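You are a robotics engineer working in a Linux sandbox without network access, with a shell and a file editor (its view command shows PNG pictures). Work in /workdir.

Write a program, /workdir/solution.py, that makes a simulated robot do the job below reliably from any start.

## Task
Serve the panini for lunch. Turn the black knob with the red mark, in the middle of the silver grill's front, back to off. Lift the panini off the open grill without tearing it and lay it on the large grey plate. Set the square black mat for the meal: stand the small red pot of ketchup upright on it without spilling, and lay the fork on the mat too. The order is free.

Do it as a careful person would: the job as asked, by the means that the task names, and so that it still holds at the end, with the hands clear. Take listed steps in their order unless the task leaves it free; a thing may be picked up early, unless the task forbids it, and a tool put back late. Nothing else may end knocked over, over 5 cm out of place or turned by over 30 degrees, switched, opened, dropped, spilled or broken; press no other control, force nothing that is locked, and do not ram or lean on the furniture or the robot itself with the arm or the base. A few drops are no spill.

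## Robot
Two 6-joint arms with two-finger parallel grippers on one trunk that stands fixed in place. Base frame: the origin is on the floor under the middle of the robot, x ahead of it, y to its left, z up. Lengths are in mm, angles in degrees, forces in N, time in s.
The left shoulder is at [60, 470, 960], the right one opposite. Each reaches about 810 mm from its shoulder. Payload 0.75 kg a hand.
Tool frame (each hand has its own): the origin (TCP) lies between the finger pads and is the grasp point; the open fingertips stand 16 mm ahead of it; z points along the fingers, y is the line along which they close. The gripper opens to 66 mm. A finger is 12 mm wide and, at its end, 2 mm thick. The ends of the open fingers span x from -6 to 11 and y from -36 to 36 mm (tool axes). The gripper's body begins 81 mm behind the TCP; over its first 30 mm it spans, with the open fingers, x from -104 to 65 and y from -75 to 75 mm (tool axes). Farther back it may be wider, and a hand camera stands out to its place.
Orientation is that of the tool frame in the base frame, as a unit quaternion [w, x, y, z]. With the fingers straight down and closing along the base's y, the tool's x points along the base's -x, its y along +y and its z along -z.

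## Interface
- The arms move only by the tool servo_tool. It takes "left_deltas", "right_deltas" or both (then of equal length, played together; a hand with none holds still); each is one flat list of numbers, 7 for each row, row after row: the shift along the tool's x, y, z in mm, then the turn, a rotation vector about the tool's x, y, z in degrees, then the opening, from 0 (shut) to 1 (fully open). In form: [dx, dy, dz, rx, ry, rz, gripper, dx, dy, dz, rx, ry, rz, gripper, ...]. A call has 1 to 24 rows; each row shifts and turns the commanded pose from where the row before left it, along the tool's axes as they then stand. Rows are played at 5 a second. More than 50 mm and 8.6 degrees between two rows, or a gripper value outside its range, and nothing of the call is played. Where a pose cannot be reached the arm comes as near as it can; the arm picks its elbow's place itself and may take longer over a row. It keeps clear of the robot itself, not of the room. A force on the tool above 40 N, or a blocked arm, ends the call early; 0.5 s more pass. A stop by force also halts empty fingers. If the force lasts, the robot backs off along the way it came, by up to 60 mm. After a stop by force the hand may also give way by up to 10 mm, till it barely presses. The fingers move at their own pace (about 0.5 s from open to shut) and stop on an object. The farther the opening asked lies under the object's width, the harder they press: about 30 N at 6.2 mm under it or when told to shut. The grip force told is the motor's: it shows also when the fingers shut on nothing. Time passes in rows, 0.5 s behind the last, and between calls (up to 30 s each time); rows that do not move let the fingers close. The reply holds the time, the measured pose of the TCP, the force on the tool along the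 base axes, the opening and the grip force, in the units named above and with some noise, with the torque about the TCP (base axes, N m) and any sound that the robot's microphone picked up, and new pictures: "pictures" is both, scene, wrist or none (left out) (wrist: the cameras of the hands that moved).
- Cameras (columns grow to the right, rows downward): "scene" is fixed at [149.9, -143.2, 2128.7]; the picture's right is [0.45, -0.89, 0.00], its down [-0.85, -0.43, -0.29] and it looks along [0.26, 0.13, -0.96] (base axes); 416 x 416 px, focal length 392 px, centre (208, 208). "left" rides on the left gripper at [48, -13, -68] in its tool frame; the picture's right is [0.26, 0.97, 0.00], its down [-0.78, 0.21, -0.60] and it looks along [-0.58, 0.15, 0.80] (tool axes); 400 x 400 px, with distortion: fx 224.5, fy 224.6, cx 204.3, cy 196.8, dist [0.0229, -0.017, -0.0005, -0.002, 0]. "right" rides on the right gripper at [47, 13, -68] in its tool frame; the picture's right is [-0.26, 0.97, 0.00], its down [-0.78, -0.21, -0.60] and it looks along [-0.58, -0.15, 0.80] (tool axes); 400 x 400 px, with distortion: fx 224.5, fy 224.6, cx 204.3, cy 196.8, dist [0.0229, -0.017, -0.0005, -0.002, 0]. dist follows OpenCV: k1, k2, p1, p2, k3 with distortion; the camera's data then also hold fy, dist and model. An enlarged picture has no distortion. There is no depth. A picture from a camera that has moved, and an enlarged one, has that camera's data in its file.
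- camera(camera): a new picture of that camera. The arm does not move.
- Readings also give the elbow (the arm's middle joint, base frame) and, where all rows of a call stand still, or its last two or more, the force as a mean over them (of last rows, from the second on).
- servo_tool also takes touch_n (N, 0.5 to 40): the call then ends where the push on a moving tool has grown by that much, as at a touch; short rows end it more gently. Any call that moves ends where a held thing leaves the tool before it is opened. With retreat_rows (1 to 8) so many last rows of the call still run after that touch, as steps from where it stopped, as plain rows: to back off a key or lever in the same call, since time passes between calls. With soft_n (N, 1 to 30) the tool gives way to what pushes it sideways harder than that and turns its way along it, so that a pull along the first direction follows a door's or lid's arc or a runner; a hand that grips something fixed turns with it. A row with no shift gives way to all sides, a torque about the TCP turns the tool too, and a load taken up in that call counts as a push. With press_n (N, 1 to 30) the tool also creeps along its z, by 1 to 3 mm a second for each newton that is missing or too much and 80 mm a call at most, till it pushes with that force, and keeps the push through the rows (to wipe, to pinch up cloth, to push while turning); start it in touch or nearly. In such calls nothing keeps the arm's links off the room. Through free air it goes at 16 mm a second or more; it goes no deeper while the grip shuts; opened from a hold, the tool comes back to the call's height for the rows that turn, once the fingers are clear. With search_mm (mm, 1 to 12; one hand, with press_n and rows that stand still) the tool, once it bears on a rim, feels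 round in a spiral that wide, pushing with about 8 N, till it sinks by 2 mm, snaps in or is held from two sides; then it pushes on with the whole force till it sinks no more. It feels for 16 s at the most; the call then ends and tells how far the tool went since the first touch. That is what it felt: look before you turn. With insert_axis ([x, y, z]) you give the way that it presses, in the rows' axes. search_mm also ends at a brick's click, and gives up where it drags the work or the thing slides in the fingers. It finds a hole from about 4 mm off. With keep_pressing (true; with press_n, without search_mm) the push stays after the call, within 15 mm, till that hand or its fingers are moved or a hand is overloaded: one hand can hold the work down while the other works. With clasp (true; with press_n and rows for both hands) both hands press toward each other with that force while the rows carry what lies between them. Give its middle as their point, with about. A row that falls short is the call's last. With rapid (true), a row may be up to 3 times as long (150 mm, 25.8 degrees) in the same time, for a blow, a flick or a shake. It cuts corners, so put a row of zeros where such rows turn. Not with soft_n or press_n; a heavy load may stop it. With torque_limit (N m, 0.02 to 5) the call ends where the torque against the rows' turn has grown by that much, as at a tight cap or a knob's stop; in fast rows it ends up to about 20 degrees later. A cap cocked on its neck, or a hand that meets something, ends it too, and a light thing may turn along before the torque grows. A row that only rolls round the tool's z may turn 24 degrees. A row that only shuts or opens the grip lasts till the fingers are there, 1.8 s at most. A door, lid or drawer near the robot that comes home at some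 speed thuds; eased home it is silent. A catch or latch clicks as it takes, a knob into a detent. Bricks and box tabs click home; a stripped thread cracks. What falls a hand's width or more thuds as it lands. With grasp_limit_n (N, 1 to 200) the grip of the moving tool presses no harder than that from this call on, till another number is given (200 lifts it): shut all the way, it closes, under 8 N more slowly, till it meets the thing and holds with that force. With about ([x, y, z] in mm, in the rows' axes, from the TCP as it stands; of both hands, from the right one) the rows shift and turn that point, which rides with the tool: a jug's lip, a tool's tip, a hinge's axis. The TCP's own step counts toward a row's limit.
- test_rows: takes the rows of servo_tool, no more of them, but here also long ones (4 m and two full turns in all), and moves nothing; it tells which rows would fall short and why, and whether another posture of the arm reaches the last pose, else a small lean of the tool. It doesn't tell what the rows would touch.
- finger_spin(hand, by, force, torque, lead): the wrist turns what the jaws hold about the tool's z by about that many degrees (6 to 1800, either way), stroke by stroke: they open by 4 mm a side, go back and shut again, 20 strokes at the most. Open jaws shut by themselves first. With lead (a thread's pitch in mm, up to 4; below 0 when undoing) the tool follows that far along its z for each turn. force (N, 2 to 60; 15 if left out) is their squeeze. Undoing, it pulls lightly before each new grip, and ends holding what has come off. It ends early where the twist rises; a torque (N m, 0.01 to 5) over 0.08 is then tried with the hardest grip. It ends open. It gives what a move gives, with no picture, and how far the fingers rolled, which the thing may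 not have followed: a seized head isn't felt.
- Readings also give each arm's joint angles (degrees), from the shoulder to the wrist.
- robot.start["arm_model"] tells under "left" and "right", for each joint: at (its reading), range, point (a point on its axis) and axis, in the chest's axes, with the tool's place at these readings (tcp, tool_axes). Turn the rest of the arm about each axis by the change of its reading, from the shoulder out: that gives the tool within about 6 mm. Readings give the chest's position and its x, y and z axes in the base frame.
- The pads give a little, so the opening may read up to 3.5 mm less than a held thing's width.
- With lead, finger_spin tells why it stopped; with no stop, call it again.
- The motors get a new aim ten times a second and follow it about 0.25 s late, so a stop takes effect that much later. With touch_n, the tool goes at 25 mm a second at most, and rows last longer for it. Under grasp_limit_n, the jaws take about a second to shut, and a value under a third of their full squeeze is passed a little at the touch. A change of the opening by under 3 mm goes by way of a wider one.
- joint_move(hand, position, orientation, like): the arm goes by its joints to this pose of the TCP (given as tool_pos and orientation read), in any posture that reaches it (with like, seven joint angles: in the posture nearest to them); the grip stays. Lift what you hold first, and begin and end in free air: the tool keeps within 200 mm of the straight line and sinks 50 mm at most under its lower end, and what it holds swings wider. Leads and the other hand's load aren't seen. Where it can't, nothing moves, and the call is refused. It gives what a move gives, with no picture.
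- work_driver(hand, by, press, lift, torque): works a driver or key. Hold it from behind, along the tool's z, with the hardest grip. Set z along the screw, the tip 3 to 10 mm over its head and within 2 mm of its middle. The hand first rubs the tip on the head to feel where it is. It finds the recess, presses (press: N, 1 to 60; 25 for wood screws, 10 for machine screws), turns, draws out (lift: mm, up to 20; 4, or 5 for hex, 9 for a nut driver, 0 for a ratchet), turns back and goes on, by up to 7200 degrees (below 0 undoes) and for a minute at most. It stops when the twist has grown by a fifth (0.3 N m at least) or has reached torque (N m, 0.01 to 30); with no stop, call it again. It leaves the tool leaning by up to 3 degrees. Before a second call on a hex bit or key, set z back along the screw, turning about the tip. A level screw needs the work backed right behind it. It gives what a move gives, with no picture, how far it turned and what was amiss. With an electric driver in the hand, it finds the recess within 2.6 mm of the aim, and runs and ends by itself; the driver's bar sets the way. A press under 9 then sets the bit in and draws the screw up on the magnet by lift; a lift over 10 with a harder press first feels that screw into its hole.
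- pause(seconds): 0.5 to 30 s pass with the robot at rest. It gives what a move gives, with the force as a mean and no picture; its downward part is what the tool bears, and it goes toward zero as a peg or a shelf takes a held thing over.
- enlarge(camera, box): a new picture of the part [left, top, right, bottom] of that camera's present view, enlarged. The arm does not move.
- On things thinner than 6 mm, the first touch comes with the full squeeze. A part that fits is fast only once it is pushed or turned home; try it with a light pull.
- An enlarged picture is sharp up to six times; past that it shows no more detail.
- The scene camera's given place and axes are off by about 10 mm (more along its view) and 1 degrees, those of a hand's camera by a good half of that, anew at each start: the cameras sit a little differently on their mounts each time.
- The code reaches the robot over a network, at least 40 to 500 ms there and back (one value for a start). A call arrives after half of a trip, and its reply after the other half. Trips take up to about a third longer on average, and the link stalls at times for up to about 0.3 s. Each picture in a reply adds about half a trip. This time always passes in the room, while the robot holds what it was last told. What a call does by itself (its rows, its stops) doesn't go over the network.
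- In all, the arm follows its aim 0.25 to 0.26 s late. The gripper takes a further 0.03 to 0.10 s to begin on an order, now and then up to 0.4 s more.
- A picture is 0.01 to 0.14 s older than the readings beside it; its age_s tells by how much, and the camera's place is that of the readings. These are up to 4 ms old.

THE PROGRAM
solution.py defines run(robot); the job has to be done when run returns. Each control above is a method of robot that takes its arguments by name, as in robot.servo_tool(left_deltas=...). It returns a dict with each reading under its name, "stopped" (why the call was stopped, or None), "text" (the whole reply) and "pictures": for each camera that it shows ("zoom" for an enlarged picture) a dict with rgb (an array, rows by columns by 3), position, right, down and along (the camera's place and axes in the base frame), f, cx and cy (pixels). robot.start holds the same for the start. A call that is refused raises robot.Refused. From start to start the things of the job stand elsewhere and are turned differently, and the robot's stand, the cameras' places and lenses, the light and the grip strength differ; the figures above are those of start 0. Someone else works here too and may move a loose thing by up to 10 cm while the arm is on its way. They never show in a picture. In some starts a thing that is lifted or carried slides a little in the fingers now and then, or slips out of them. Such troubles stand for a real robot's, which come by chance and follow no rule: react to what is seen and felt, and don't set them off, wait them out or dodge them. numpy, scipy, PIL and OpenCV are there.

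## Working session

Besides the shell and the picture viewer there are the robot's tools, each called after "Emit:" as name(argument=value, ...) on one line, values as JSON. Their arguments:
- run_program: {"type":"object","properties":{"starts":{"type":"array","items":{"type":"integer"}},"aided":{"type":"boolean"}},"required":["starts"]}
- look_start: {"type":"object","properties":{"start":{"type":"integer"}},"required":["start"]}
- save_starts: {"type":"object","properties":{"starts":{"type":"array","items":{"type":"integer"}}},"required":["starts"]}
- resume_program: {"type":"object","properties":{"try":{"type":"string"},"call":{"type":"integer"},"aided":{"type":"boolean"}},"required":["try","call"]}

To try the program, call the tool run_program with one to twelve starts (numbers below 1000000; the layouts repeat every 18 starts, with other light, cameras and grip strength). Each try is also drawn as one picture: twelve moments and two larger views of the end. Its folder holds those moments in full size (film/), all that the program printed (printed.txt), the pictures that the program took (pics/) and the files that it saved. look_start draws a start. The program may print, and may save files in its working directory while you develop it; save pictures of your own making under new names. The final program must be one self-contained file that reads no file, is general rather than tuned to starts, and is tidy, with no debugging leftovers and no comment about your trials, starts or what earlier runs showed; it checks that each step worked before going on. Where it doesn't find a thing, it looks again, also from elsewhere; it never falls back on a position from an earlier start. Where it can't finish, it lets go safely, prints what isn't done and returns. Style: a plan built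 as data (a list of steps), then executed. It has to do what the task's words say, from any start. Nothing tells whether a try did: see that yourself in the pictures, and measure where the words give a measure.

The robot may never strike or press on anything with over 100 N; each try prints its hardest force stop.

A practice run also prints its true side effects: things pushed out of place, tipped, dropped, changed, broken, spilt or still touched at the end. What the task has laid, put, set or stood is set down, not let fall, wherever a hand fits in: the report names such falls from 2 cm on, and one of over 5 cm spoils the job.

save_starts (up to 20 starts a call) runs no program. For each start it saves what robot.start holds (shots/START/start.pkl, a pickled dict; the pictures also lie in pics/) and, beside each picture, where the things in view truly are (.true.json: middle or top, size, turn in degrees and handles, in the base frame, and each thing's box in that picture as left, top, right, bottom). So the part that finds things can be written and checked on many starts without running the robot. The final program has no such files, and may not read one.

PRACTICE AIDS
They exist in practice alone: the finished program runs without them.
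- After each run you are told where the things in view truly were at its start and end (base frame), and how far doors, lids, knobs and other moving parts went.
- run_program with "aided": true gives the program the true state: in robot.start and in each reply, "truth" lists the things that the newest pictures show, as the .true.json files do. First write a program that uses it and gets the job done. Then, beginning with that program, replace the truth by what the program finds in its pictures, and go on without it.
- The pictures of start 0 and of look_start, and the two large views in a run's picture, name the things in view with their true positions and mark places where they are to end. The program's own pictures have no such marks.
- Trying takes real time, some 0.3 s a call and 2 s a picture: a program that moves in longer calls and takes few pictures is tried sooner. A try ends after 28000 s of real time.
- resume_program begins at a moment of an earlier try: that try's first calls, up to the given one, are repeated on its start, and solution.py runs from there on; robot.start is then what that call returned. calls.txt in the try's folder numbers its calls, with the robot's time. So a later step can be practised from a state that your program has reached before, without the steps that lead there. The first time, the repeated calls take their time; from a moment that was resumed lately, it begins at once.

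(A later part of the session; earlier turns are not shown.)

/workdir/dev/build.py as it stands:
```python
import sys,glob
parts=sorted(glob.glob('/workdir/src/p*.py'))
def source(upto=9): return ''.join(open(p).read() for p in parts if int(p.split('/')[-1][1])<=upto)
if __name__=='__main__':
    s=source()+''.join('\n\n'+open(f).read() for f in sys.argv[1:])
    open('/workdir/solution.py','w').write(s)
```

```bash
cd /workdir; python dev/build.py; cat solution.py | head -480
```

```text
"""Serves the panini: grill off, panini on the plate, ketchup pot and fork on the mat.

Lengths are in mm and angles in degrees, in the base frame. The scene camera finds the things;
the hand cameras measure them closely and, in doing so, the offsets of the arms' joints.
"""
import functools
import itertools
from dataclasses import dataclass
from typing import Callable

import cv2
import numpy as np
from scipy import linalg, ndimage, optimize, signal
from scipy.spatial.transform import Rotation

UP = np.array([0.0, 0.0, 1.0])
COUNTER = 910.0


class Trouble(Exception):
    """A step did not go as planned; it may be tried again."""


# ---------------------------------------------------------------- geometry

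def turn(vector):
    return cv2.Rodrigues(np.radians(np.asarray(vector, float)))[0]


def turn_vector(matrix):
    return Rotation.from_matrix(matrix).as_rotvec(degrees=True)


def wrap(angle, period=360.0):
    return (angle + period / 2) % period - period / 2


def heading(yaw):
    yaw = np.radians(yaw)
    return np.stack([np.cos(yaw), np.sin(yaw), np.zeros_like(yaw)], -1)


def bearing(vector):
    return np.degrees(np.arctan2(vector[..., 1], vector[..., 0]))


def flat_distance(a, b):
    return np.linalg.norm(np.asarray(a)[..., :2] - np.asarray(b)[..., :2], axis=-1)


def attitude(yaw, pitch, roll=0.0):
    """Tool axes; pitch is below the horizontal, and at roll 0 the camera is underneath."""
    return turn([0, 0, yaw]) @ turn([0, 90 + pitch, 0]) @ turn([0, 0, roll])


def axes_of(pose):
    """A thing's pose is x, y, z, yaw and two small tilts about the base's x and y."""
    return turn([pose[4], pose[5], 0]) @ turn([0, 0, pose[3]])


def placed(points, pose):
    return np.asarray(points) @ axes_of(pose).T + pose[:3]


def relative(points, pose):
    return (np.asarray(points)[..., :3] - pose[:3]) @ axes_of(pose)


UPPER_ARM, FOREARM, HAND, ELBOW_SKEW = 305.9, 300.0, 199.7, 11.3
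LOWEST_JOINTS, HIGHEST_JOINTS = [-172, -101, 5, -172, -102, -172], [172, 67, 175, 172, 123, 172]


def forward(shoulder, joints):
    """Place and axes of the tool."""
    base = turn([0, 0, joints[0]])
    upper = base @ turn([0, joints[1] + ELBOW_SKEW, 0])
    fore = base @ turn([0, joints[1] + joints[2], 0])
    axes = fore @ turn([0, 0, joints[3]]) @ turn([0, joints[4], 0]) @ turn([0, 0, joints[5]])
    return shoulder + UPPER_ARM * upper[:, 2] + FOREARM * fore[:, 2] + HAND * axes[:, 2], axes


def inverse(shoulder, place, axes, near):
    """The joints nearest to those given that put the tool there, or as far out as the arm goes."""
    wrist = place - HAND * axes[:, 2] - shoulder
    span = min(np.linalg.norm(wrist), UPPER_ARM + FOREARM - 1)
    bend = np.arccos((span**2 - UPPER_ARM**2 - FOREARM**2) / (2 * UPPER_ARM * FOREARM))
    rise = np.arccos((span**2 + UPPER_ARM**2 - FOREARM**2) / (2 * UPPER_ARM * span))
    lean = np.arctan2(np.hypot(wrist[0], wrist[1]), wrist[2]) - rise
    arm = [bearing(wrist), np.degrees(lean) - ELBOW_SKEW, np.degrees(bend) + ELBOW_SKEW]
    rest = (turn([0, 0, arm[0]]) @ turn([0, arm[1] + arm[2], 0])).T @ axes
    twist = bearing(rest[:, 2])
    flex = np.degrees(np.arccos(np.clip(rest[2, 2], -1, 1)))
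    roll = np.degrees(np.arctan2(rest[2, 1], -rest[2, 0]))
    postures = [arm + [twist, flex, roll], arm + [wrap(twist + 180), -flex, wrap(roll + 180)]]
    return min(np.array(postures), key=lambda joints: np.abs(joints - near).sum())


# ---------------------------------------------------------------- pictures

def lightness(rgb):
    return np.log(rgb.mean(2) + 25)


def redness(rgb):
    return np.log(rgb[..., 0] + 20) - np.log(rgb[..., 1] + 20)


def sauciness(rgb):
    """High on ketchup, also where it mirrors a lamp."""
    return np.maximum(redness(rgb), (rgb[..., 2] - 180) / 60)


def warmth(rgb):
    return (rgb[..., 0] - rgb[..., 2]) / 128


def paleness(rgb):
    """High on the beige counter, also in shadow, and low on grey china."""
    return 2 * np.log(rgb[..., 0] + 20) - 1.5 * np.log(rgb[..., 2] + 20)


def roughness(rgb):
    """High where the picture changes quickly, whichever way: polished steel may look dark or light."""
    change = cv2.morphologyEx(np.log(rgb + 40), cv2.MORPH_GRADIENT, np.ones((3, 3))).mean(2)
    return np.log(cv2.GaussianBlur(change, (0, 0), 0.8) + 0.04)


def sample(image, pixels):
    pixels = pixels.astype(np.float32)
    return cv2.remap(image, pixels, None, cv2.INTER_LINEAR, borderMode=cv2.BORDER_REPLICATE)


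class View:
    """A picture and where it was taken from.

    stand(offsets) gives the camera's place and axes; the six offsets are known only up to the
    covariance doubt, and are fitted along with the thing that is seen.
    """

    def __init__(self, picture, stand, offsets, doubt):
        self.picture, self.stand, self.offsets, self.doubt = picture, stand, offsets, doubt
        self.rgb = picture["rgb"].astype(np.float32)
        self.plain = np.pad(np.ones(np.subtract(self.rgb.shape[:2], 6), np.float32), 3)

    def lens(self, points):
        """Pixels of points given in the camera's own axes."""
        picture = self.picture
        depth = np.maximum(points[..., 2], 1e-3)
        x, y = points[..., 0] / depth, points[..., 1] / depth
        if "dist" in picture:
            k1, k2, p1, p2, _ = picture["dist"]
            r2 = np.minimum(x * x + y * y, 2.5)
            gain = 1 + k1 * r2 + k2 * r2 * r2 + 2 * p1 * y + 2 * p2 * x
            x, y = x * gain + p2 * r2, y * gain + p1 * r2
        return np.stack([picture["f"] * x + picture["cx"],
                         picture.get("fy", picture["f"]) * y + picture["cy"]], -1).clip(-9e3, 9e3)

    def pixels(self, points, offsets=None):
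        position, axes = self.stand(self.offsets if offsets is None else offsets)
        return self.lens((points - position) @ axes)

    def shows(self, pixels):
        return sample(self.plain, np.atleast_3d(pixels.T).T).reshape(pixels.shape[:-1]) > 0.99

    def hide(self, pixels):
        cv2.fillConvexPoly(self.plain, cv2.convexHull(pixels.astype(np.int32)), 0)

    def pixels_per_mm(self, place):
        return self.picture["f"] / np.linalg.norm(place[:3] - self.stand(self.offsets)[0])


def scene_view(picture):
    position = np.array(picture["position"], float)
    axes = np.stack([picture["right"], picture["down"], picture["along"]], 1)
    return View(picture, lambda offsets: (position + offsets[:3], turn(offsets[3:]) @ axes),
                np.zeros(6), np.diag([0.5, 0.5, 10, 0.05, 0.05, 0.05]) ** 2)


def close_up(robot, place, half_size):
    """An enlarged part of the scene picture around a place."""
    whole = scene_view(robot.start["pictures"]["scene"])
    size = min(int(2 * half_size * whole.pixels_per_mm(place)), len(whole.rgb))
    left, top = np.clip(whole.pixels(place[:3]) - size / 2, 0, len(whole.rgb) - size).astype(int).tolist()
    return scene_view(robot.enlarge(camera="scene", box=[left, top, left + size, top + size])["pictures"]["zoom"])


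def mosaic(robot, tiles=3):
    """The whole scene picture at a finer grain, put together from enlarged parts."""
    whole = robot.camera(camera="scene")["pictures"]["scene"]
    size = len(whole["rgb"])
    fine = dict(whole, f=whole["f"] * tiles, cx=whole["cx"] * tiles, cy=whole["cy"] * tiles)
    rgb = cv2.resize(whole["rgb"], None, fx=tiles, fy=tiles)
    cuts = np.linspace(0, size, tiles + 1).round().astype(int).tolist()
    for (left, right), (top, bottom) in itertools.product(zip(cuts, cuts[1:]), repeat=2):
        part = robot.enlarge(camera="scene", box=[left, top, right, bottom])["pictures"]["zoom"]
        gain = fine["f"] / part["f"]
        warp = np.array([[gain, 0, fine["cx"] - gain * part["cx"]],
                         [0, gain, fine["cy"] - gain * part["cy"]]])
        exposure = whole["rgb"][top:bottom, left:right].mean((0, 1)) / (part["rgb"].mean((0, 1)) + 0.1)
        tile = (part["rgb"] * exposure).clip(0, 255).astype(np.uint8)
        cv2.warpAffine(tile, warp, rgb.shape[1::-1], rgb, borderMode=cv2.BORDER_TRANSPARENT)
    return scene_view(dict(fine, rgb=rgb))


# ---------------------------------------------------------------- finding a shape in a picture

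@dataclass
class Edge:
    """Points along an edge of a thing, across which a measure of the picture rises by a step."""
    points: np.ndarray
    rising: np.ndarray
    measure: Callable
    step: float
    span: float                 # how far to each side the two levels are compared in a search
    facing: np.ndarray = None   # seen only from the side to which this points


@dataclass
class Shape:
    edges: list
    cell: float                 # grain of the search
    error: float = 0.0          # how true its edges are
    period: float = 360.0       # it looks the same when turned by so much; 0 if it is round
    twin: float = 0.0           # and nearly the same when turned by so much
    detail: Callable = None     # rates what a search has found, where the edges are too faint for a fit

    @property
    def radius(self):
        return max(flat_distance(edge.points, [0, 0]).max() + edge.span for edge in self.edges)

    def yaws(self, middle=0.0, within=180.0):
        stride = np.degrees(1.5 * self.cell / self.radius)
        count = int(min(within, self.period / 2) / stride + 0.5)
        return middle + stride * np.arange(-count, count + 1)


def line(start, end, rising, measure, step, span, count=20):
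    return Edge(np.linspace(start, end, count), np.tile(rising, (count, 1)), measure, step, span)


def outline(points, outward, measure, step, span, facing=0, overhang=0.0):
    """A closed edge, anticlockwise from above; outward and facing are 1 for out and -1 for in."""
    along = np.roll(points, -1, 0) - np.roll(points, 1, 0)
    out = np.cross(along, UP) / np.linalg.norm(along, axis=1, keepdims=True)
    return Edge(points, outward * out, measure, step, span, facing * out - overhang * UP if facing else None)


def oval(length, width, z, count=40):
    return heading(np.linspace(0, 360, count, endpoint=False)) * [length, width, 0] + z * UP


def facing_camera(view, edge, pose):
    if edge.facing is None:
        return np.ones(len(edge.points), bool)
    sight = view.stand(view.offsets)[0] - placed(edge.points, pose)
    return (sight * (edge.facing @ axes_of(pose).T)).sum(1) > 0


def search(view, shape, around, reach, yaws):
    """The poses within reach of one at which the picture has the shape's contrasts, best first."""
    inner = np.ceil(np.broadcast_to(reach, 2) / shape.cell).astype(int)
    rim = int(shape.radius / shape.cell) + 2
    xs, ys = (around[i] + shape.cell * np.arange(-inner[i] - rim, inner[i] + rim + 1) for i in (0, 1))
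    grid = np.stack(np.broadcast_arrays(xs[:, None], ys, around[2]), -1)
    rgb = cv2.GaussianBlur(view.rgb, (0, 0), max(0.3, 0.3 * shape.cell * view.pixels_per_mm(around)))

    @functools.lru_cache(None)
    def top_view(measure, level):
        pixels = view.pixels(grid + level * shape.cell * UP)
        return np.where(view.shows(pixels), measure(sample(rgb, pixels)), np.nan).astype(np.float32)

    def window(measure, cells):
        x, y, level = cells
        return top_view(measure, level)[rim + x:, rim + y:][:2 * inner[0] + 1, :2 * inner[1] + 1]

    best = np.full(2 * inner + 1, -1.0)
    best_yaw = np.zeros_like(best)
    for yaw in yaws:
        total, count = np.zeros(best.shape, np.float32), 0
        for edge in shape.edges:
            seen = facing_camera(view, edge, np.r_[around[:3], yaw, 0, 0])
            sides = [(edge.points + span * edge.rising)[seen] @ turn([0, 0, yaw]).T / shape.cell
                     for span in (edge.span, -edge.span)]
            for high, low in zip(*np.round(sides).astype(int).tolist()):
                rise = cv2.patchNaNs(window(edge.measure, high) - window(edge.measure, low), 0)
                total += np.clip(rise * (1 / edge.step), -1, 1)
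                count += 1
        best_yaw[total > best * count] = yaw
        best = np.maximum(best, total / max(count, 1))
    peaks = np.argwhere(best == ndimage.maximum_filter(best, 25))
    return sorted(((best[i, j], np.r_[grid[rim + i, rim + j], best_yaw[i, j], 0, 0]) for i, j in peaks),
                  key=lambda peak: -peak[0])


def trace(view, edge, image, pose, offsets, reach):
    """Where an edge really runs near its points: the points, their pixels, normals, and how many were looked for."""
    points, axes = placed(edge.points, pose), axes_of(pose)
    pixels = view.pixels(points, offsets)
    along = np.gradient(pixels, axis=0)
    along /= np.linalg.norm(along, axis=1, keepdims=True) + 1e-9
    normal = along[:, ::-1] * [1, -1]
    normal *= np.sign(((view.pixels(points + edge.rising @ axes.T, offsets) - pixels) * normal).sum(1))[:, None]
    ticks = np.arange(-reach - 2, reach + 2.1, 0.5)
    across = pixels[:, None] + ticks[:, None] * normal[:, None]
    profile = np.mean([sample(image, across + side * along[:, None]) for side in (-1, 0, 1)], 0)
    slope = 2 * ndimage.gaussian_filter1d(profile, 1.5, axis=1, order=1)
    peak = (np.minimum(slope, edge.step) + 0.1 * slope) * np.exp(-0.5 * (ticks / reach) ** 2)
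    peak[slope < ndimage.maximum_filter1d(slope, 3, axis=1)] = 0
    rows, at = np.arange(len(pixels)), peak[:, 2:-2].argmax(1) + 2
    before, top, after = (slope[rows, at + side] for side in (-1, 0, 1))
    shift = ticks[at] + 0.25 * np.clip((before - after) / np.minimum(before - 2 * top + after, -1e-9), -1, 1)
    sought = view.shows(across[:, [0, len(ticks) // 2, -1]]).all(1) & facing_camera(view, edge, pose)
    found = sought & (peak[rows, at] > 0) & (top > 0.12 * edge.step)
    return edge.points[found], (pixels + shift[:, None] * normal)[found], normal[found], sought.sum()


@dataclass
class Sighting:
    pose: np.ndarray
    support: float              # the share of the shape's edges that the picture bears out
    offsets: np.ndarray
    doubt: np.ndarray


def fit(view, shape, pose, spread, yaw=None):
    """Fits a pose, known up to spread, and the camera's offsets to the edges in the picture.

    With yaw, the thing is known to be turned by that, however it looks at first.
    """
    prior = np.r_[pose, view.offsets]
    root = linalg.block_diag(np.diag(spread), np.linalg.cholesky(view.doubt))
    images = {measure: measure(view.rgb) for measure in {edge.measure for edge in shape.edges}}
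    scale = view.pixels_per_mm(pose)
    noise = np.hypot(0.5, shape.error * scale)
    widest = 2 + 1.5 * shape.cell * scale
    change = np.zeros(12)
    if yaw is not None:
        prior[3], change[3] = yaw, (pose[3] - yaw) / spread[3]
    for reach in np.geomspace(max(widest, 3 * noise), 3 * noise, 5):
        state = prior + root @ change
        traces = [trace(view, edge, images[edge.measure], state[:6], state[6:], reach) for edge in shape.edges]
        points, pixels, normals = (np.vstack([part[i] for part in traces]) for i in range(3))
        if len(points) < 12:
            return Sighting(pose, 0.0, view.offsets, view.doubt)

        def misses(state):
            return ((view.pixels(placed(points, state[:6]), state[6:]) - pixels) * normals).sum(1)

        miss = misses(state)
        slopes = np.stack([misses(state + 1e-3 * column) - miss for column in root.T], 1) / 1e-3
        step = np.zeros(12)
        for _ in range(8):
            weights = 40 / len(points) / noise**2 / (1 + ((miss + slopes @ step) * 3 / reach) ** 2)
            information = slopes.T @ (slopes * weights[:, None]) + np.eye(12)
            step = -np.linalg.solve(information, slopes.T @ (weights * miss) + change)
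        change += step
    state = prior + root @ change
    sought = max(sum(part[3] for part in traces), 0.4 * sum(len(edge.points) for edge in shape.edges))
    support = (np.abs(misses(state)) < 2 * noise).sum() / sought
    return Sighting(state[:6], support, state[6:], (root @ np.linalg.solve(information, root.T))[6:, 6:])


def recognise(view, shape, around, reach, within=180.0, yaw=None):
    """The best sighting of a shape within reach of a pose, and turned from it by at most so much."""
    twins = {0.0, shape.twin if within > 45 else 0.0}
    if shape.detail:
        peaks = [peak for twin in twins
                 for peak in search(view, shape, around, reach, shape.yaws(around[3] + twin, min(within, 90)))[:16]]
        support, pose = max(((score + shape.detail(view, pose), pose) for score, pose in peaks), key=lambda p: p[0])
        return Sighting(pose, support, view.offsets, view.doubt)
    peaks = search(view, shape, around, reach, shape.yaws(around[3], within))
    best_score, best_pose = peaks[0]
    if best_score < 0.2:
        return Sighting(best_pose, best_score, view.offsets, view.doubt)
    spread = [30, 30, 1, (10 if yaw is None else 0.7) if shape.period else 0, 0.3, 0.3]
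    rated = [(score, fit(view, shape, pose + [0, 0, 0, twin, 0, 0], spread, yaw))
             for score, pose in peaks[:3] if score > 0.75 * best_score for twin in twins]
    return max(rated, key=lambda pair: pair[0] + pair[1].support)[1]


# ---------------------------------------------------------------- what the things look like

FULL_OPENING = 66.0
FINGER_HULL = np.array([[10, -1, 18], [-5, -1, 18], [10, 4, 18], [22, 24, -39], [30, 30, -45], [0, 40, -60],
                        [-18, -1, -54]])


def finger_edges(side):
    y = FULL_OPENING / 2 + 0.85
    runs = [([8.2, y + 0.7, 14], [13.6, y + 9.4, -10], [0, 1, 1]), ([6.2, y, 16], [-1.2, y, 16], [0, -1, 0]),
            ([-3.1, y, 14], [-8.9, y, -18], [0, -1, 0])]
    return [line(*(np.array(run) * [1, side, 1]), lightness, 0.3, 1.2, 10) for run in runs]


FINGERS = Shape(finger_edges(-1) + finger_edges(1), cell=1.0, error=0.1)


def rectangle(length, width, z, corner, *contrast):
    """The four sides of a dark rectangle with these half sizes."""
    edges = []
    for yaw, (out, half) in zip((0, 90, 180, 270), [(length, width), (width, length)] * 2):
        ends = np.array([[out, corner - half, z], [out, half - corner, z]]) @ turn([0, 0, yaw]).T
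        edges.append(line(*ends, heading(yaw), lightness, *contrast, count=16))
    return edges


PANEL_AXES = turn([0, 10, 0]) @ [[0, 0, -1], [1, 0, 0], [0, 1, 0]]     # left, up and out of the grill's front
KNOB = np.array([-122.0, 1.0, -48.3])                                   # from the middle of the grill plate


def on_panel(edge):
    edge.points, edge.rising = KNOB + edge.points @ PANEL_AXES.T, edge.rising @ PANEL_AXES.T
    return edge


GRILL_PLATE = rectangle(119.5, 159, -4, 40, 0.3, 7)
PANEL = [on_panel(edge) for edge in (
    outline(oval(19.5, 19.5, 3.1, 30), 1, lightness, 0.4, 4),
    outline(oval(19.3, 19.3, 3.1, 30) + [-72, -1.3, 0], 1, lightness, 0.4, 4),
    outline(oval(19.0, 19.0, 2.6, 30) + [71, 0, 0], -1, lightness, 0.3, 3),
    line([-110, 37.8, 3.1], [110, 37.8, 3.1], [0, -1, 0], lightness, 0.4, 4),
    line([-100, -37.8, -1.8], [100, -37.8, -1.8], [0, 1, 0], lightness, 0.2, 3, count=10))]

GRILL = Shape(GRILL_PLATE, cell=6, error=2.0, period=180)
GRILL_FRONT = Shape(PANEL, cell=2, error=0.3)
MAT = Shape(rectangle(150, 145, -2, 15, 0.4, 10), cell=8, error=1.2, period=180, twin=90)
PLATE = Shape([outline(oval(135.5, 135.5, 17, 60), 1, paleness, 0.15, 7)], cell=5, error=1.5, period=0)
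POT = Shape([outline(oval(42.6, 42.6, 46.3), 1, redness, 0.3, 2.5),
             outline(oval(38, 38, 19), -1, sauciness, 0.6, 4, facing=-1),
             outline(oval(42, 42, 1.3), -1, redness, 0.6, 4, facing=1, overhang=0.2)], cell=2, error=0.8, period=0)

BREAD = np.array([[69, -9], [62, 12], [44, 29], [17, 40], [-10, 44], [-35, 41], [-55, 34], [-67, 20], [-71, 0],
                  [-66, -21], [-50, -35], [-25, -38], [0, -38], [26, -41], [50, -38], [65, -26]], float)


def slice_edge(z, facing):
    points = signal.resample(BREAD, 48)
    return outline(np.c_[points, np.full(48, z)], -1, warmth, 0.3, 5, facing)


PANINI = Shape([slice_edge(40, facing=-1), slice_edge(5, facing=1)], cell=3, error=1.5, twin=180)


FORK_LENGTHS = [-97, -60, -25, 10, 22, 38, 55, 75, 95]
FORK_HALF_WIDTHS = [6, 5.5, 4, 2.5, 6, 12, 12.5, 12, 10.5]
FORK_HEIGHTS = [2, 4, 10, 12, 9, 5, 3, 7, 21]
TINE_SPACING = 7.3


def on_fork(x, y):
    return np.stack([x, y, np.interp(x, FORK_LENGTHS, FORK_HEIGHTS)], -1)


def beside_fork(side, distance):
    x = np.r_[np.linspace(-90, 15, 8), np.linspace(36, 86, 6)]
    return on_fork(x, side * (np.interp(x, FORK_LENGTHS, FORK_HALF_WIDTHS) + distance))


def fork_edges(side):
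    flank = beside_fork(side, 4.5)
    return [Edge(flank, np.tile([0, -side, 0], (len(flank), 1)), roughness, 1.3, 5.5),
            line([-109, 3 * side, 2], [-99, 3 * side, 2], [1, 0, 0], roughness, 1.3, 15, count=3),
            line([97, 8 * side, 13], [107, 8 * side, 13], [-1, 0, 0], roughness, 1.3, 17, count=3)]


def fork_detail(view, pose):
    """A fork has evenly spaced tines and, unlike the edge of a thing, mostly the same ground on both sides."""
    def levels(points):
        return lightness(sample(view.rgb, view.pixels(placed(points, pose))))

    x, y = np.mgrid[62:90:2.0, -18:18.5]
    slopes = np.gradient(ndimage.uniform_filter1d(levels(on_fork(x, y)), 4, axis=0), axis=1)
    in_step, overall = (ndimage.uniform_filter1d(part, 27, axis=1)[:, 14:-14]
                        for part in (slopes * np.exp(2j * np.pi * y / TINE_SPACING), np.abs(slopes)))
    tines = (np.abs(in_step).mean(0) / (overall.mean(0) + 0.01)).max()
    left, right = levels(np.stack([beside_fork(1, 14), beside_fork(-1, 14)]))
    return 0.5 * (tines - 0.45) - 0.2 * np.minimum(np.abs(left - right) / 0.65, 1).mean()


FORK = Shape(fork_edges(-1) + fork_edges(1), cell=2, twin=180, detail=fork_detail)
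```

```bash
cd /workdir; cat src/p5_arm.py src/p6_kitchen.py
```

```text
# ---------------------------------------------------------------- the arms

CLEAR = 1100.0      # at this height the hand passes over all that it works with


def tool_pose(place, yaw, pitch, roll=0.0):
    return np.r_[place[:3], yaw, pitch, roll]


def shifted(pose, shift):
    return np.r_[pose[:3] + shift, pose[3:]]


def backed(pose, distance):
    return shifted(pose, -distance * attitude(*pose[3:])[:, 2])


def vantage(pose, distance):
    """From where the hand's camera sees what the tool would take in this pose."""
    return shifted(pose, attitude(*pose[3:]) @ [0.2 * distance, 0, -distance])


def raised(pose, z):
    return np.r_[pose[:2], z, pose[3:]]


class Arm:
    """One arm. Its poses are x, y, z, yaw, pitch and roll of where the fingers truly are to be."""

    def __init__(self, robot, side):
        self.robot, self.side = robot, side
        self.outward = 1 if side == "left" else -1
        self.shoulder = np.add(robot.start["chest position"], robot.start["arm_model"][side]["point"][1])
        self.rest = np.array([200, 680 * self.outward, 1190, 50 * self.outward, 90, 0])
        self.offsets = np.zeros(6)
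        self.doubt = self.first_doubt = self.likely_offsets()
        across = np.array([self.outward * 0.256, 0.967, 0])
        along = np.array([-0.5765, self.outward * 0.153, 0.8025])
        self.mount = self.drawn_mount = (
            np.array([46.8, -self.outward * 12.5, -67.5]),
            Rotation.from_matrix(np.stack([across, np.cross(along, across), along], 1)).as_matrix())
        self.finger_pictures = []
        self.way = np.zeros(6)
        self.grip = 1.0
        self.pose = np.array([0, 0, 0, 0, 90, 0.0])
        self.read(robot.start)
        self.lose_command()

    def likely_offsets(self):
        """Covariance of the joints' offsets, which partly cancel in the place of the tool."""
        joints = np.array([0, 20, 50, 0, 100, 0.0])
        shifts = np.stack([forward(0, joints + one)[0] - forward(0, joints)[0] for one in np.eye(6)], 1)
        return np.linalg.inv(np.diag(np.array([1.2, 1.2, 1.5, 2.5, 2.5, 2.5]) ** -2) + shifts.T @ shifts / 5**2)

    def read(self, reply):
        side = self.side
        axes = Rotation.from_quat(np.roll(reply[f"{side}_orientation"], -1)).as_matrix()
        senses = np.where([1, 0, 0, 1, 0, 1], -self.outward, 1)
        near = np.delete(reply[f"{side}_joint angles"], 2) * senses
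        self.joints = inverse(self.shoulder, np.array(reply[f"{side}_tool_pos"]), axes, near)
        self.opening = reply[f"{side}_opening"]
        self.reply = reply

    @property
    def place(self):
        return forward(self.shoulder, self.joints + self.offsets)[0]

    def command_for(self, joints):
        """What has to be commanded for these readings, given the joints' sag and friction."""
        upper, fore = np.sin(np.radians([joints[1] + ELBOW_SKEW, joints[1] + joints[2]]))
        out = (forward(0, joints)[0] * heading(joints[0])).sum()
        load = (2 * UPPER_ARM * upper + FOREARM * fore + 0.5 * out) / 1000
        sag = np.array([0, 0.08 + 1.6 * load, 0.25, 0, 0.12, 0])
        friction = np.array([0.15, 0.5 + 0.62 * abs(load), 0.5, 0.15, 0.23, 0.18])
        return forward(self.shoulder, joints - sag + self.way * friction)

    def lose_command(self):
        """After a stop the commanded pose is only guessed, till sync sets it anew."""
        self.aim = self.joints
        self.command = self.command_for(self.joints)
        self.synced = False
        self.pose = self.pose_of(*forward(self.shoulder, self.joints + self.offsets))

    def pose_of(self, place, axes):
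        """The pose with these axes whose angles lie nearest to those last aimed at."""
        angles = optimize.least_squares(
            lambda angles: np.r_[turn_vector(attitude(*angles).T @ axes), 0.1 * (angles - self.pose[3:])],
            self.pose[3:]).x
        return np.r_[place, angles]

    def sync(self):
        if not self.synced:
            place, axes = self.command
            self.read(self.robot.joint_move(hand=self.side, position=place.tolist(),
                                            orientation=np.roll(Rotation.from_matrix(axes).as_quat(), 1).tolist()))
            self.synced = True

    def strain(self, poses):
        """0 where the arm takes a pose with ease, and 1 or more where it nears a limit."""
        yaw, pitch = poses[..., 3], np.radians(poses[..., 4:5])
        pointing = heading(yaw) * np.cos(pitch) - UP * np.sin(pitch)
        wrist = poses[..., :3] - HAND * pointing - self.shoulder
        span = np.linalg.norm(wrist, axis=-1)
        slope = np.arcsin(wrist[..., 2] / span) - np.arccos(np.minimum(span / (UPPER_ARM + FOREARM), 1))
        forearm = heading(bearing(wrist)) * np.cos(slope)[..., None] + UP * np.sin(slope)[..., None]
        flex = np.degrees(np.arccos((forearm * pointing).sum(-1).clip(-1, 1)))
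        limits = [(span - 500) / 85, (flex - 100) / 18, (25 - flex) / 15, (np.abs(yaw - bearing(wrist)) - 90) / 60]
        return np.max(limits, 0).clip(0)

    def follow(self, poses, grips, **options):
        """Plays a row, or as many as it takes, for each pose; tells why it was stopped, if it was."""
        rows = []
        place, axes = self.command
        for pose, grip in zip(poses, grips):
            aim = inverse(self.shoulder, pose[:3], attitude(*pose[3:]), self.aim + self.offsets) - self.offsets
            aim = aim.clip(LOWEST_JOINTS, HIGHEST_JOINTS)
            self.way = np.clip(self.way + (aim - self.aim) / 0.1, -1, 1)
            self.aim = aim
            self.command = self.command_for(aim)
            shift, swing = self.command[0] - place, turn_vector(axes.T @ self.command[1])
            count = 1 + int(max(np.linalg.norm(shift) / 49, np.linalg.norm(swing) / 8.5))
            for _ in range(count):
                rows.append(np.r_[axes.T @ shift / count, swing / count, grip])
                place, axes = place + shift / count, axes @ turn(swing / count)
        self.pose, self.grip = poses[-1], grips[-1]
        for first in range(0, len(rows), 24):
            deltas = {f"{self.side}_deltas": np.ravel(rows[first:first + 24]).tolist()}
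            self.read(self.robot.servo_tool(**deltas, pictures="none", **options))
            stopped = self.reply["stopped"] or next((key for key in self.reply if "as far as the arm can" in key), None)
            if stopped:
                self.lose_command()
                return stopped
        return None

    def attempt(self, *poses, pace=30.0, grip=None, **options):
        """Goes straight from pose to pose at so many mm a row; tells why it was stopped, if it was."""
        path = [self.pose]
        for pose in poses:
            change = pose - path[-1]
            count = 1 + int(max(np.linalg.norm(change[:3]), 5 * np.linalg.norm(change[3:])) / pace)
            path += list(np.linspace(path[-1], pose, count + 1)[1:])
        grips = np.linspace(self.grip, self.grip if grip is None else grip, len(path))
        return self.follow(path[1:], grips[1:], **options)

    def move(self, *poses, **options):
        stopped = self.attempt(*poses, **options)
        if stopped:
            raise Trouble(f"the {self.side} arm was stopped: {stopped}")

    def travel(self, pose):
        """Goes to a pose with the hand open, over all that stands on the counter if it is far."""
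        far = flat_distance(pose, self.pose) > 100 or abs(pose[3] - self.pose[3]) > 30
        over = [raised(end, CLEAR) for end in (self.pose, pose) if far and end[2] < CLEAR]
        self.move(*over, pose, pace=40, grip=1.0)

    def overlook(self, place, distance):
        """Goes to where the camera sees a place from as steeply above as the arm allows."""
        poses = np.array([vantage(tool_pose(place, bearing(place[:3] - self.shoulder), pitch), distance)
                          for pitch in range(70, 39, -5)])
        self.travel(poses[self.strain(poses).clip(0.9).argmin()])

    @property
    def parked(self):
        return flat_distance(self.rest, self.pose) < 10

    def park(self):
        if not self.parked:
            self.travel(self.rest)

    def set_grip(self, grip, **options):
        self.follow([self.pose] * 2, [grip] * 2, **options)

    def view(self):
        """A picture from the hand's camera, taken at rest and in free air."""
        self.sync()
        self.read(self.robot.pause(seconds=0.5))
        picture = self.robot.camera(camera=self.side)["pictures"][self.side]
        if self.opening > FULL_OPENING - 1:
            self.find_mount(picture)
        joints, (mount_place, mount_axes) = self.joints, self.mount

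        def stand(offsets):
            place, axes = forward(self.shoulder, joints + offsets)
            return place + axes @ mount_place, axes @ mount_axes

        self.offsets = 0.96 * self.offsets      # they change with the posture, so older looks count for less
        self.doubt = 0.92 * self.doubt + 0.08 * self.first_doubt
        view = View(picture, stand, self.offsets, self.doubt)
        for side in (-1, 1):
            corners = (FINGER_HULL + [0, self.opening / 2, 0]) * [1, side, 1]
            view.hide(view.lens((corners - mount_place) @ mount_axes))
        return view

    def find_mount(self, picture):
        """Finds how the camera sits from the open fingers, which stand out in the mean of its pictures."""
        if len(self.finger_pictures) >= 6:
            return
        self.finger_pictures.append(picture["rgb"])
        view = View(dict(picture, rgb=np.mean(self.finger_pictures, 0)), lambda _: self.drawn_mount,
                    np.zeros(6), np.eye(6))
        _, guess = max((search(view, FINGERS, np.r_[0, 0, z, 0, 0, 0], 16, [0])[0] for z in range(-15, 16, 3)),
                       key=lambda peak: peak[0])
        fingers = fit(view, FINGERS, guess, [5, 5, 5, 0.6, 0.6, 0.6])
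        if fingers.support > 0.5:
            back = axes_of(fingers.pose).T
            self.mount = back @ (self.drawn_mount[0] - fingers.pose[:3]), back @ self.drawn_mount[1]


# ---------------------------------------------------------------- keeping track of the things

@dataclass(eq=False)
class Thing:
    name: str
    shape: Shape
    level: float                # height of its frame: its foot, or the surface on which things lie
    top: float                  # its height over the counter
    discs: list                 # its footprint, as x and radius of discs along its length
    pose: np.ndarray = None     # as the arm that looked at it last has measured it
    in_scene: np.ndarray = None  # as the scene camera saw it last
    doubted: np.ndarray = None  # where the scene camera saw it and no hand has
    measured_by: Arm = None

    def footprint(self, poses):
        """Middles and radii of its discs at these poses."""
        along, radii = np.transpose(self.discs)
        return poses[..., None, :3] + along[:, None] * heading(poses[..., None, 3]), radii

    def gap(self, middles, radii):
        """How far other discs keep from it."""
        own, own_radii = self.footprint(self.pose)
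        return (flat_distance(middles[..., None, :], own) - own_radii - radii[:, None]).min((-1, -2))


MAT_HALF, GRILL_HALF = np.array([150, 145]), np.array([120, 159])
WORKTOP_MIDDLE, WORKTOP_HALF = np.array([540.0, 0.0]), np.array([290, 680])


def margin_on_mat(mat, middles, radii):
    """How far discs keep inside the mat's edges."""
    return (MAT_HALF - np.abs(relative(middles, mat)[..., :2]) - radii[:, None]).min((-1, -2))


class Kitchen:
    """The two arms and what is known of the things."""

    def __init__(self, robot):
        self.robot = robot
        self.arms = Arm(robot, "left"), Arm(robot, "right")
        self.grill = Thing("grill", GRILL, COUNTER + 94, 134, [(0, 190)])
        self.mat = Thing("mat", MAT, COUNTER + 6, 6, [(0, 150)])
        self.plate = Thing("plate", PLATE, COUNTER + 7, 25, [(0, 136)])
        self.panini = Thing("panini", PANINI, self.grill.level, 47, [(-30, 45), (30, 45)])
        self.pot = Thing("pot", POT, COUNTER, 46, [(0, 45)])
        self.fork = Thing("fork", FORK, COUNTER, 22, [(x, 13) for x in range(-85, 86, 34)])
        self.things = [self.grill, self.plate, self.panini, self.mat, self.pot, self.fork]
        self.knob_angle = None
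        self.surveyed = False

    def nearest_arm(self, place):
        return min(self.arms, key=lambda arm: flat_distance(arm.shoulder, place))

    def haunts(self, thing):
        """Where the scene camera is to look for a thing, and how far around."""
        if thing is self.panini:
            return [(base.in_scene, 120) for base in (self.plate, self.grill) if base.in_scene is not None]
        return [(np.r_[WORKTOP_MIDDLE, thing.level], WORKTOP_HALF)]

    def see_in_scene(self, thing, view, around, reach, least=0.5):
        """Looks for a thing in a scene picture; if it has moved, so does the arm's measure of it."""
        sighting = recognise(view, thing.shape, np.r_[around[:3], 0, 0, 0], reach, 45 if thing is self.grill else 180)
        pose = np.r_[sighting.pose[:2], around[2], sighting.pose[3], 0, 0]
        if sighting.support < least or thing.doubted is not None and flat_distance(pose, thing.doubted) < 15:
            return False
        if thing in (self.pot, self.fork) and self.mat.in_scene is not None:
            inside = margin_on_mat(self.mat.in_scene, pose[None], np.zeros(1))
            pose[2] = np.interp(inside, [-40, 5], [COUNTER, self.mat.level])
        if thing.in_scene is None or thing.pose is None:
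            thing.pose, thing.measured_by = pose, None
        elif flat_distance(pose, thing.in_scene) > 14:
            thing.pose = np.r_[thing.pose[:2] + pose[:2] - thing.in_scene[:2], pose[2:]]
        thing.in_scene = pose
        return True

    def survey(self):
        """Finds all things with the scene camera, the arms out of its way."""
        if self.surveyed and all(arm.parked for arm in self.arms):
            return
        for arm in self.arms:
            arm.park()
        view = mosaic(self.robot)
        self.surveyed = True
        for thing in self.things:
            if thing is self.grill and thing.pose is not None:
                continue
            if thing is self.mat and self.grill.in_scene is not None:
                view.hide(view.pixels(placed(oval(190, 200, 0) + [40, 0, 0], self.grill.in_scene)))
            if thing in (self.panini, self.pot, self.fork):
                thing.pose = None
            if not any(self.see_in_scene(thing, view, *haunt) for haunt in self.haunts(thing)):
                thing.pose = thing.in_scene = None

    def check_on(self, thing):
        """Follows a thing that may have been moved, while the hand is full."""
        if thing.in_scene is not None:
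            view = close_up(self.robot, thing.in_scene, thing.shape.radius + 130)
            self.see_in_scene(thing, view, thing.in_scene, 120, least=0.4)

    def see_from_hand(self, arm, thing, view, around, reach, within=180.0, least=0.5):
        """Looks for a thing in a hand's picture; one with true edges also sets the joints' offsets right."""
        view.offsets, view.doubt = arm.offsets, arm.doubt * (1e-4 if thing is self.panini else 1)
        if thing is self.grill:
            yaw = None if thing.in_scene is None else thing.in_scene[3]
            sighting = recognise(view, GRILL_FRONT, around, reach, min(within, 9), yaw)
        else:
            sighting = recognise(view, thing.shape, around, reach, within)
        if sighting.support < least:
            return None
        if thing is not self.panini:
            arm.offsets, arm.doubt = sighting.offsets, sighting.doubt
        thing.pose, thing.measured_by = np.r_[sighting.pose[:2], around[2], sighting.pose[3], 0, 0], arm
        return sighting

    def measure(self, arm, thing, reach, view=None, **options):
        sighting = self.see_from_hand(arm, thing, view or arm.view(), thing.pose, reach, **options)
        if sighting is None:
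            raise Trouble(f"the {arm.side} hand does not see the {thing.name} where it was")
        return sighting

    def hunt(self, thing):
        """Looks over the worktop with the hands' cameras for what the scene camera does not show."""
        for arm, azimuth in itertools.product(self.arms, (-50, -25, 0, 20)):
            if thing.pose is None:
                around = np.r_[arm.shoulder[:2], thing.level, 0, 0, 0]
                around[:3] += 520 * heading(azimuth * arm.outward)
                self.use(arm).overlook(around, 280)
                view = arm.view()
                for x, y in itertools.product((-100, 20, 140), (-120, 0, 120)):
                    if self.see_from_hand(arm, thing, view, shifted(around, [x, y, 0]), 100, least=0.6):
                        return

    def need(self, *things):
        for thing in things:
            self.hunt(thing)
            if thing.pose is None:
                raise Trouble(f"the {thing.name} is nowhere to be seen")

    def use(self, arm):
        """Clears the other arm out of the way."""
        for other in self.arms:
            if other is not arm:
                other.park()
        return arm
```

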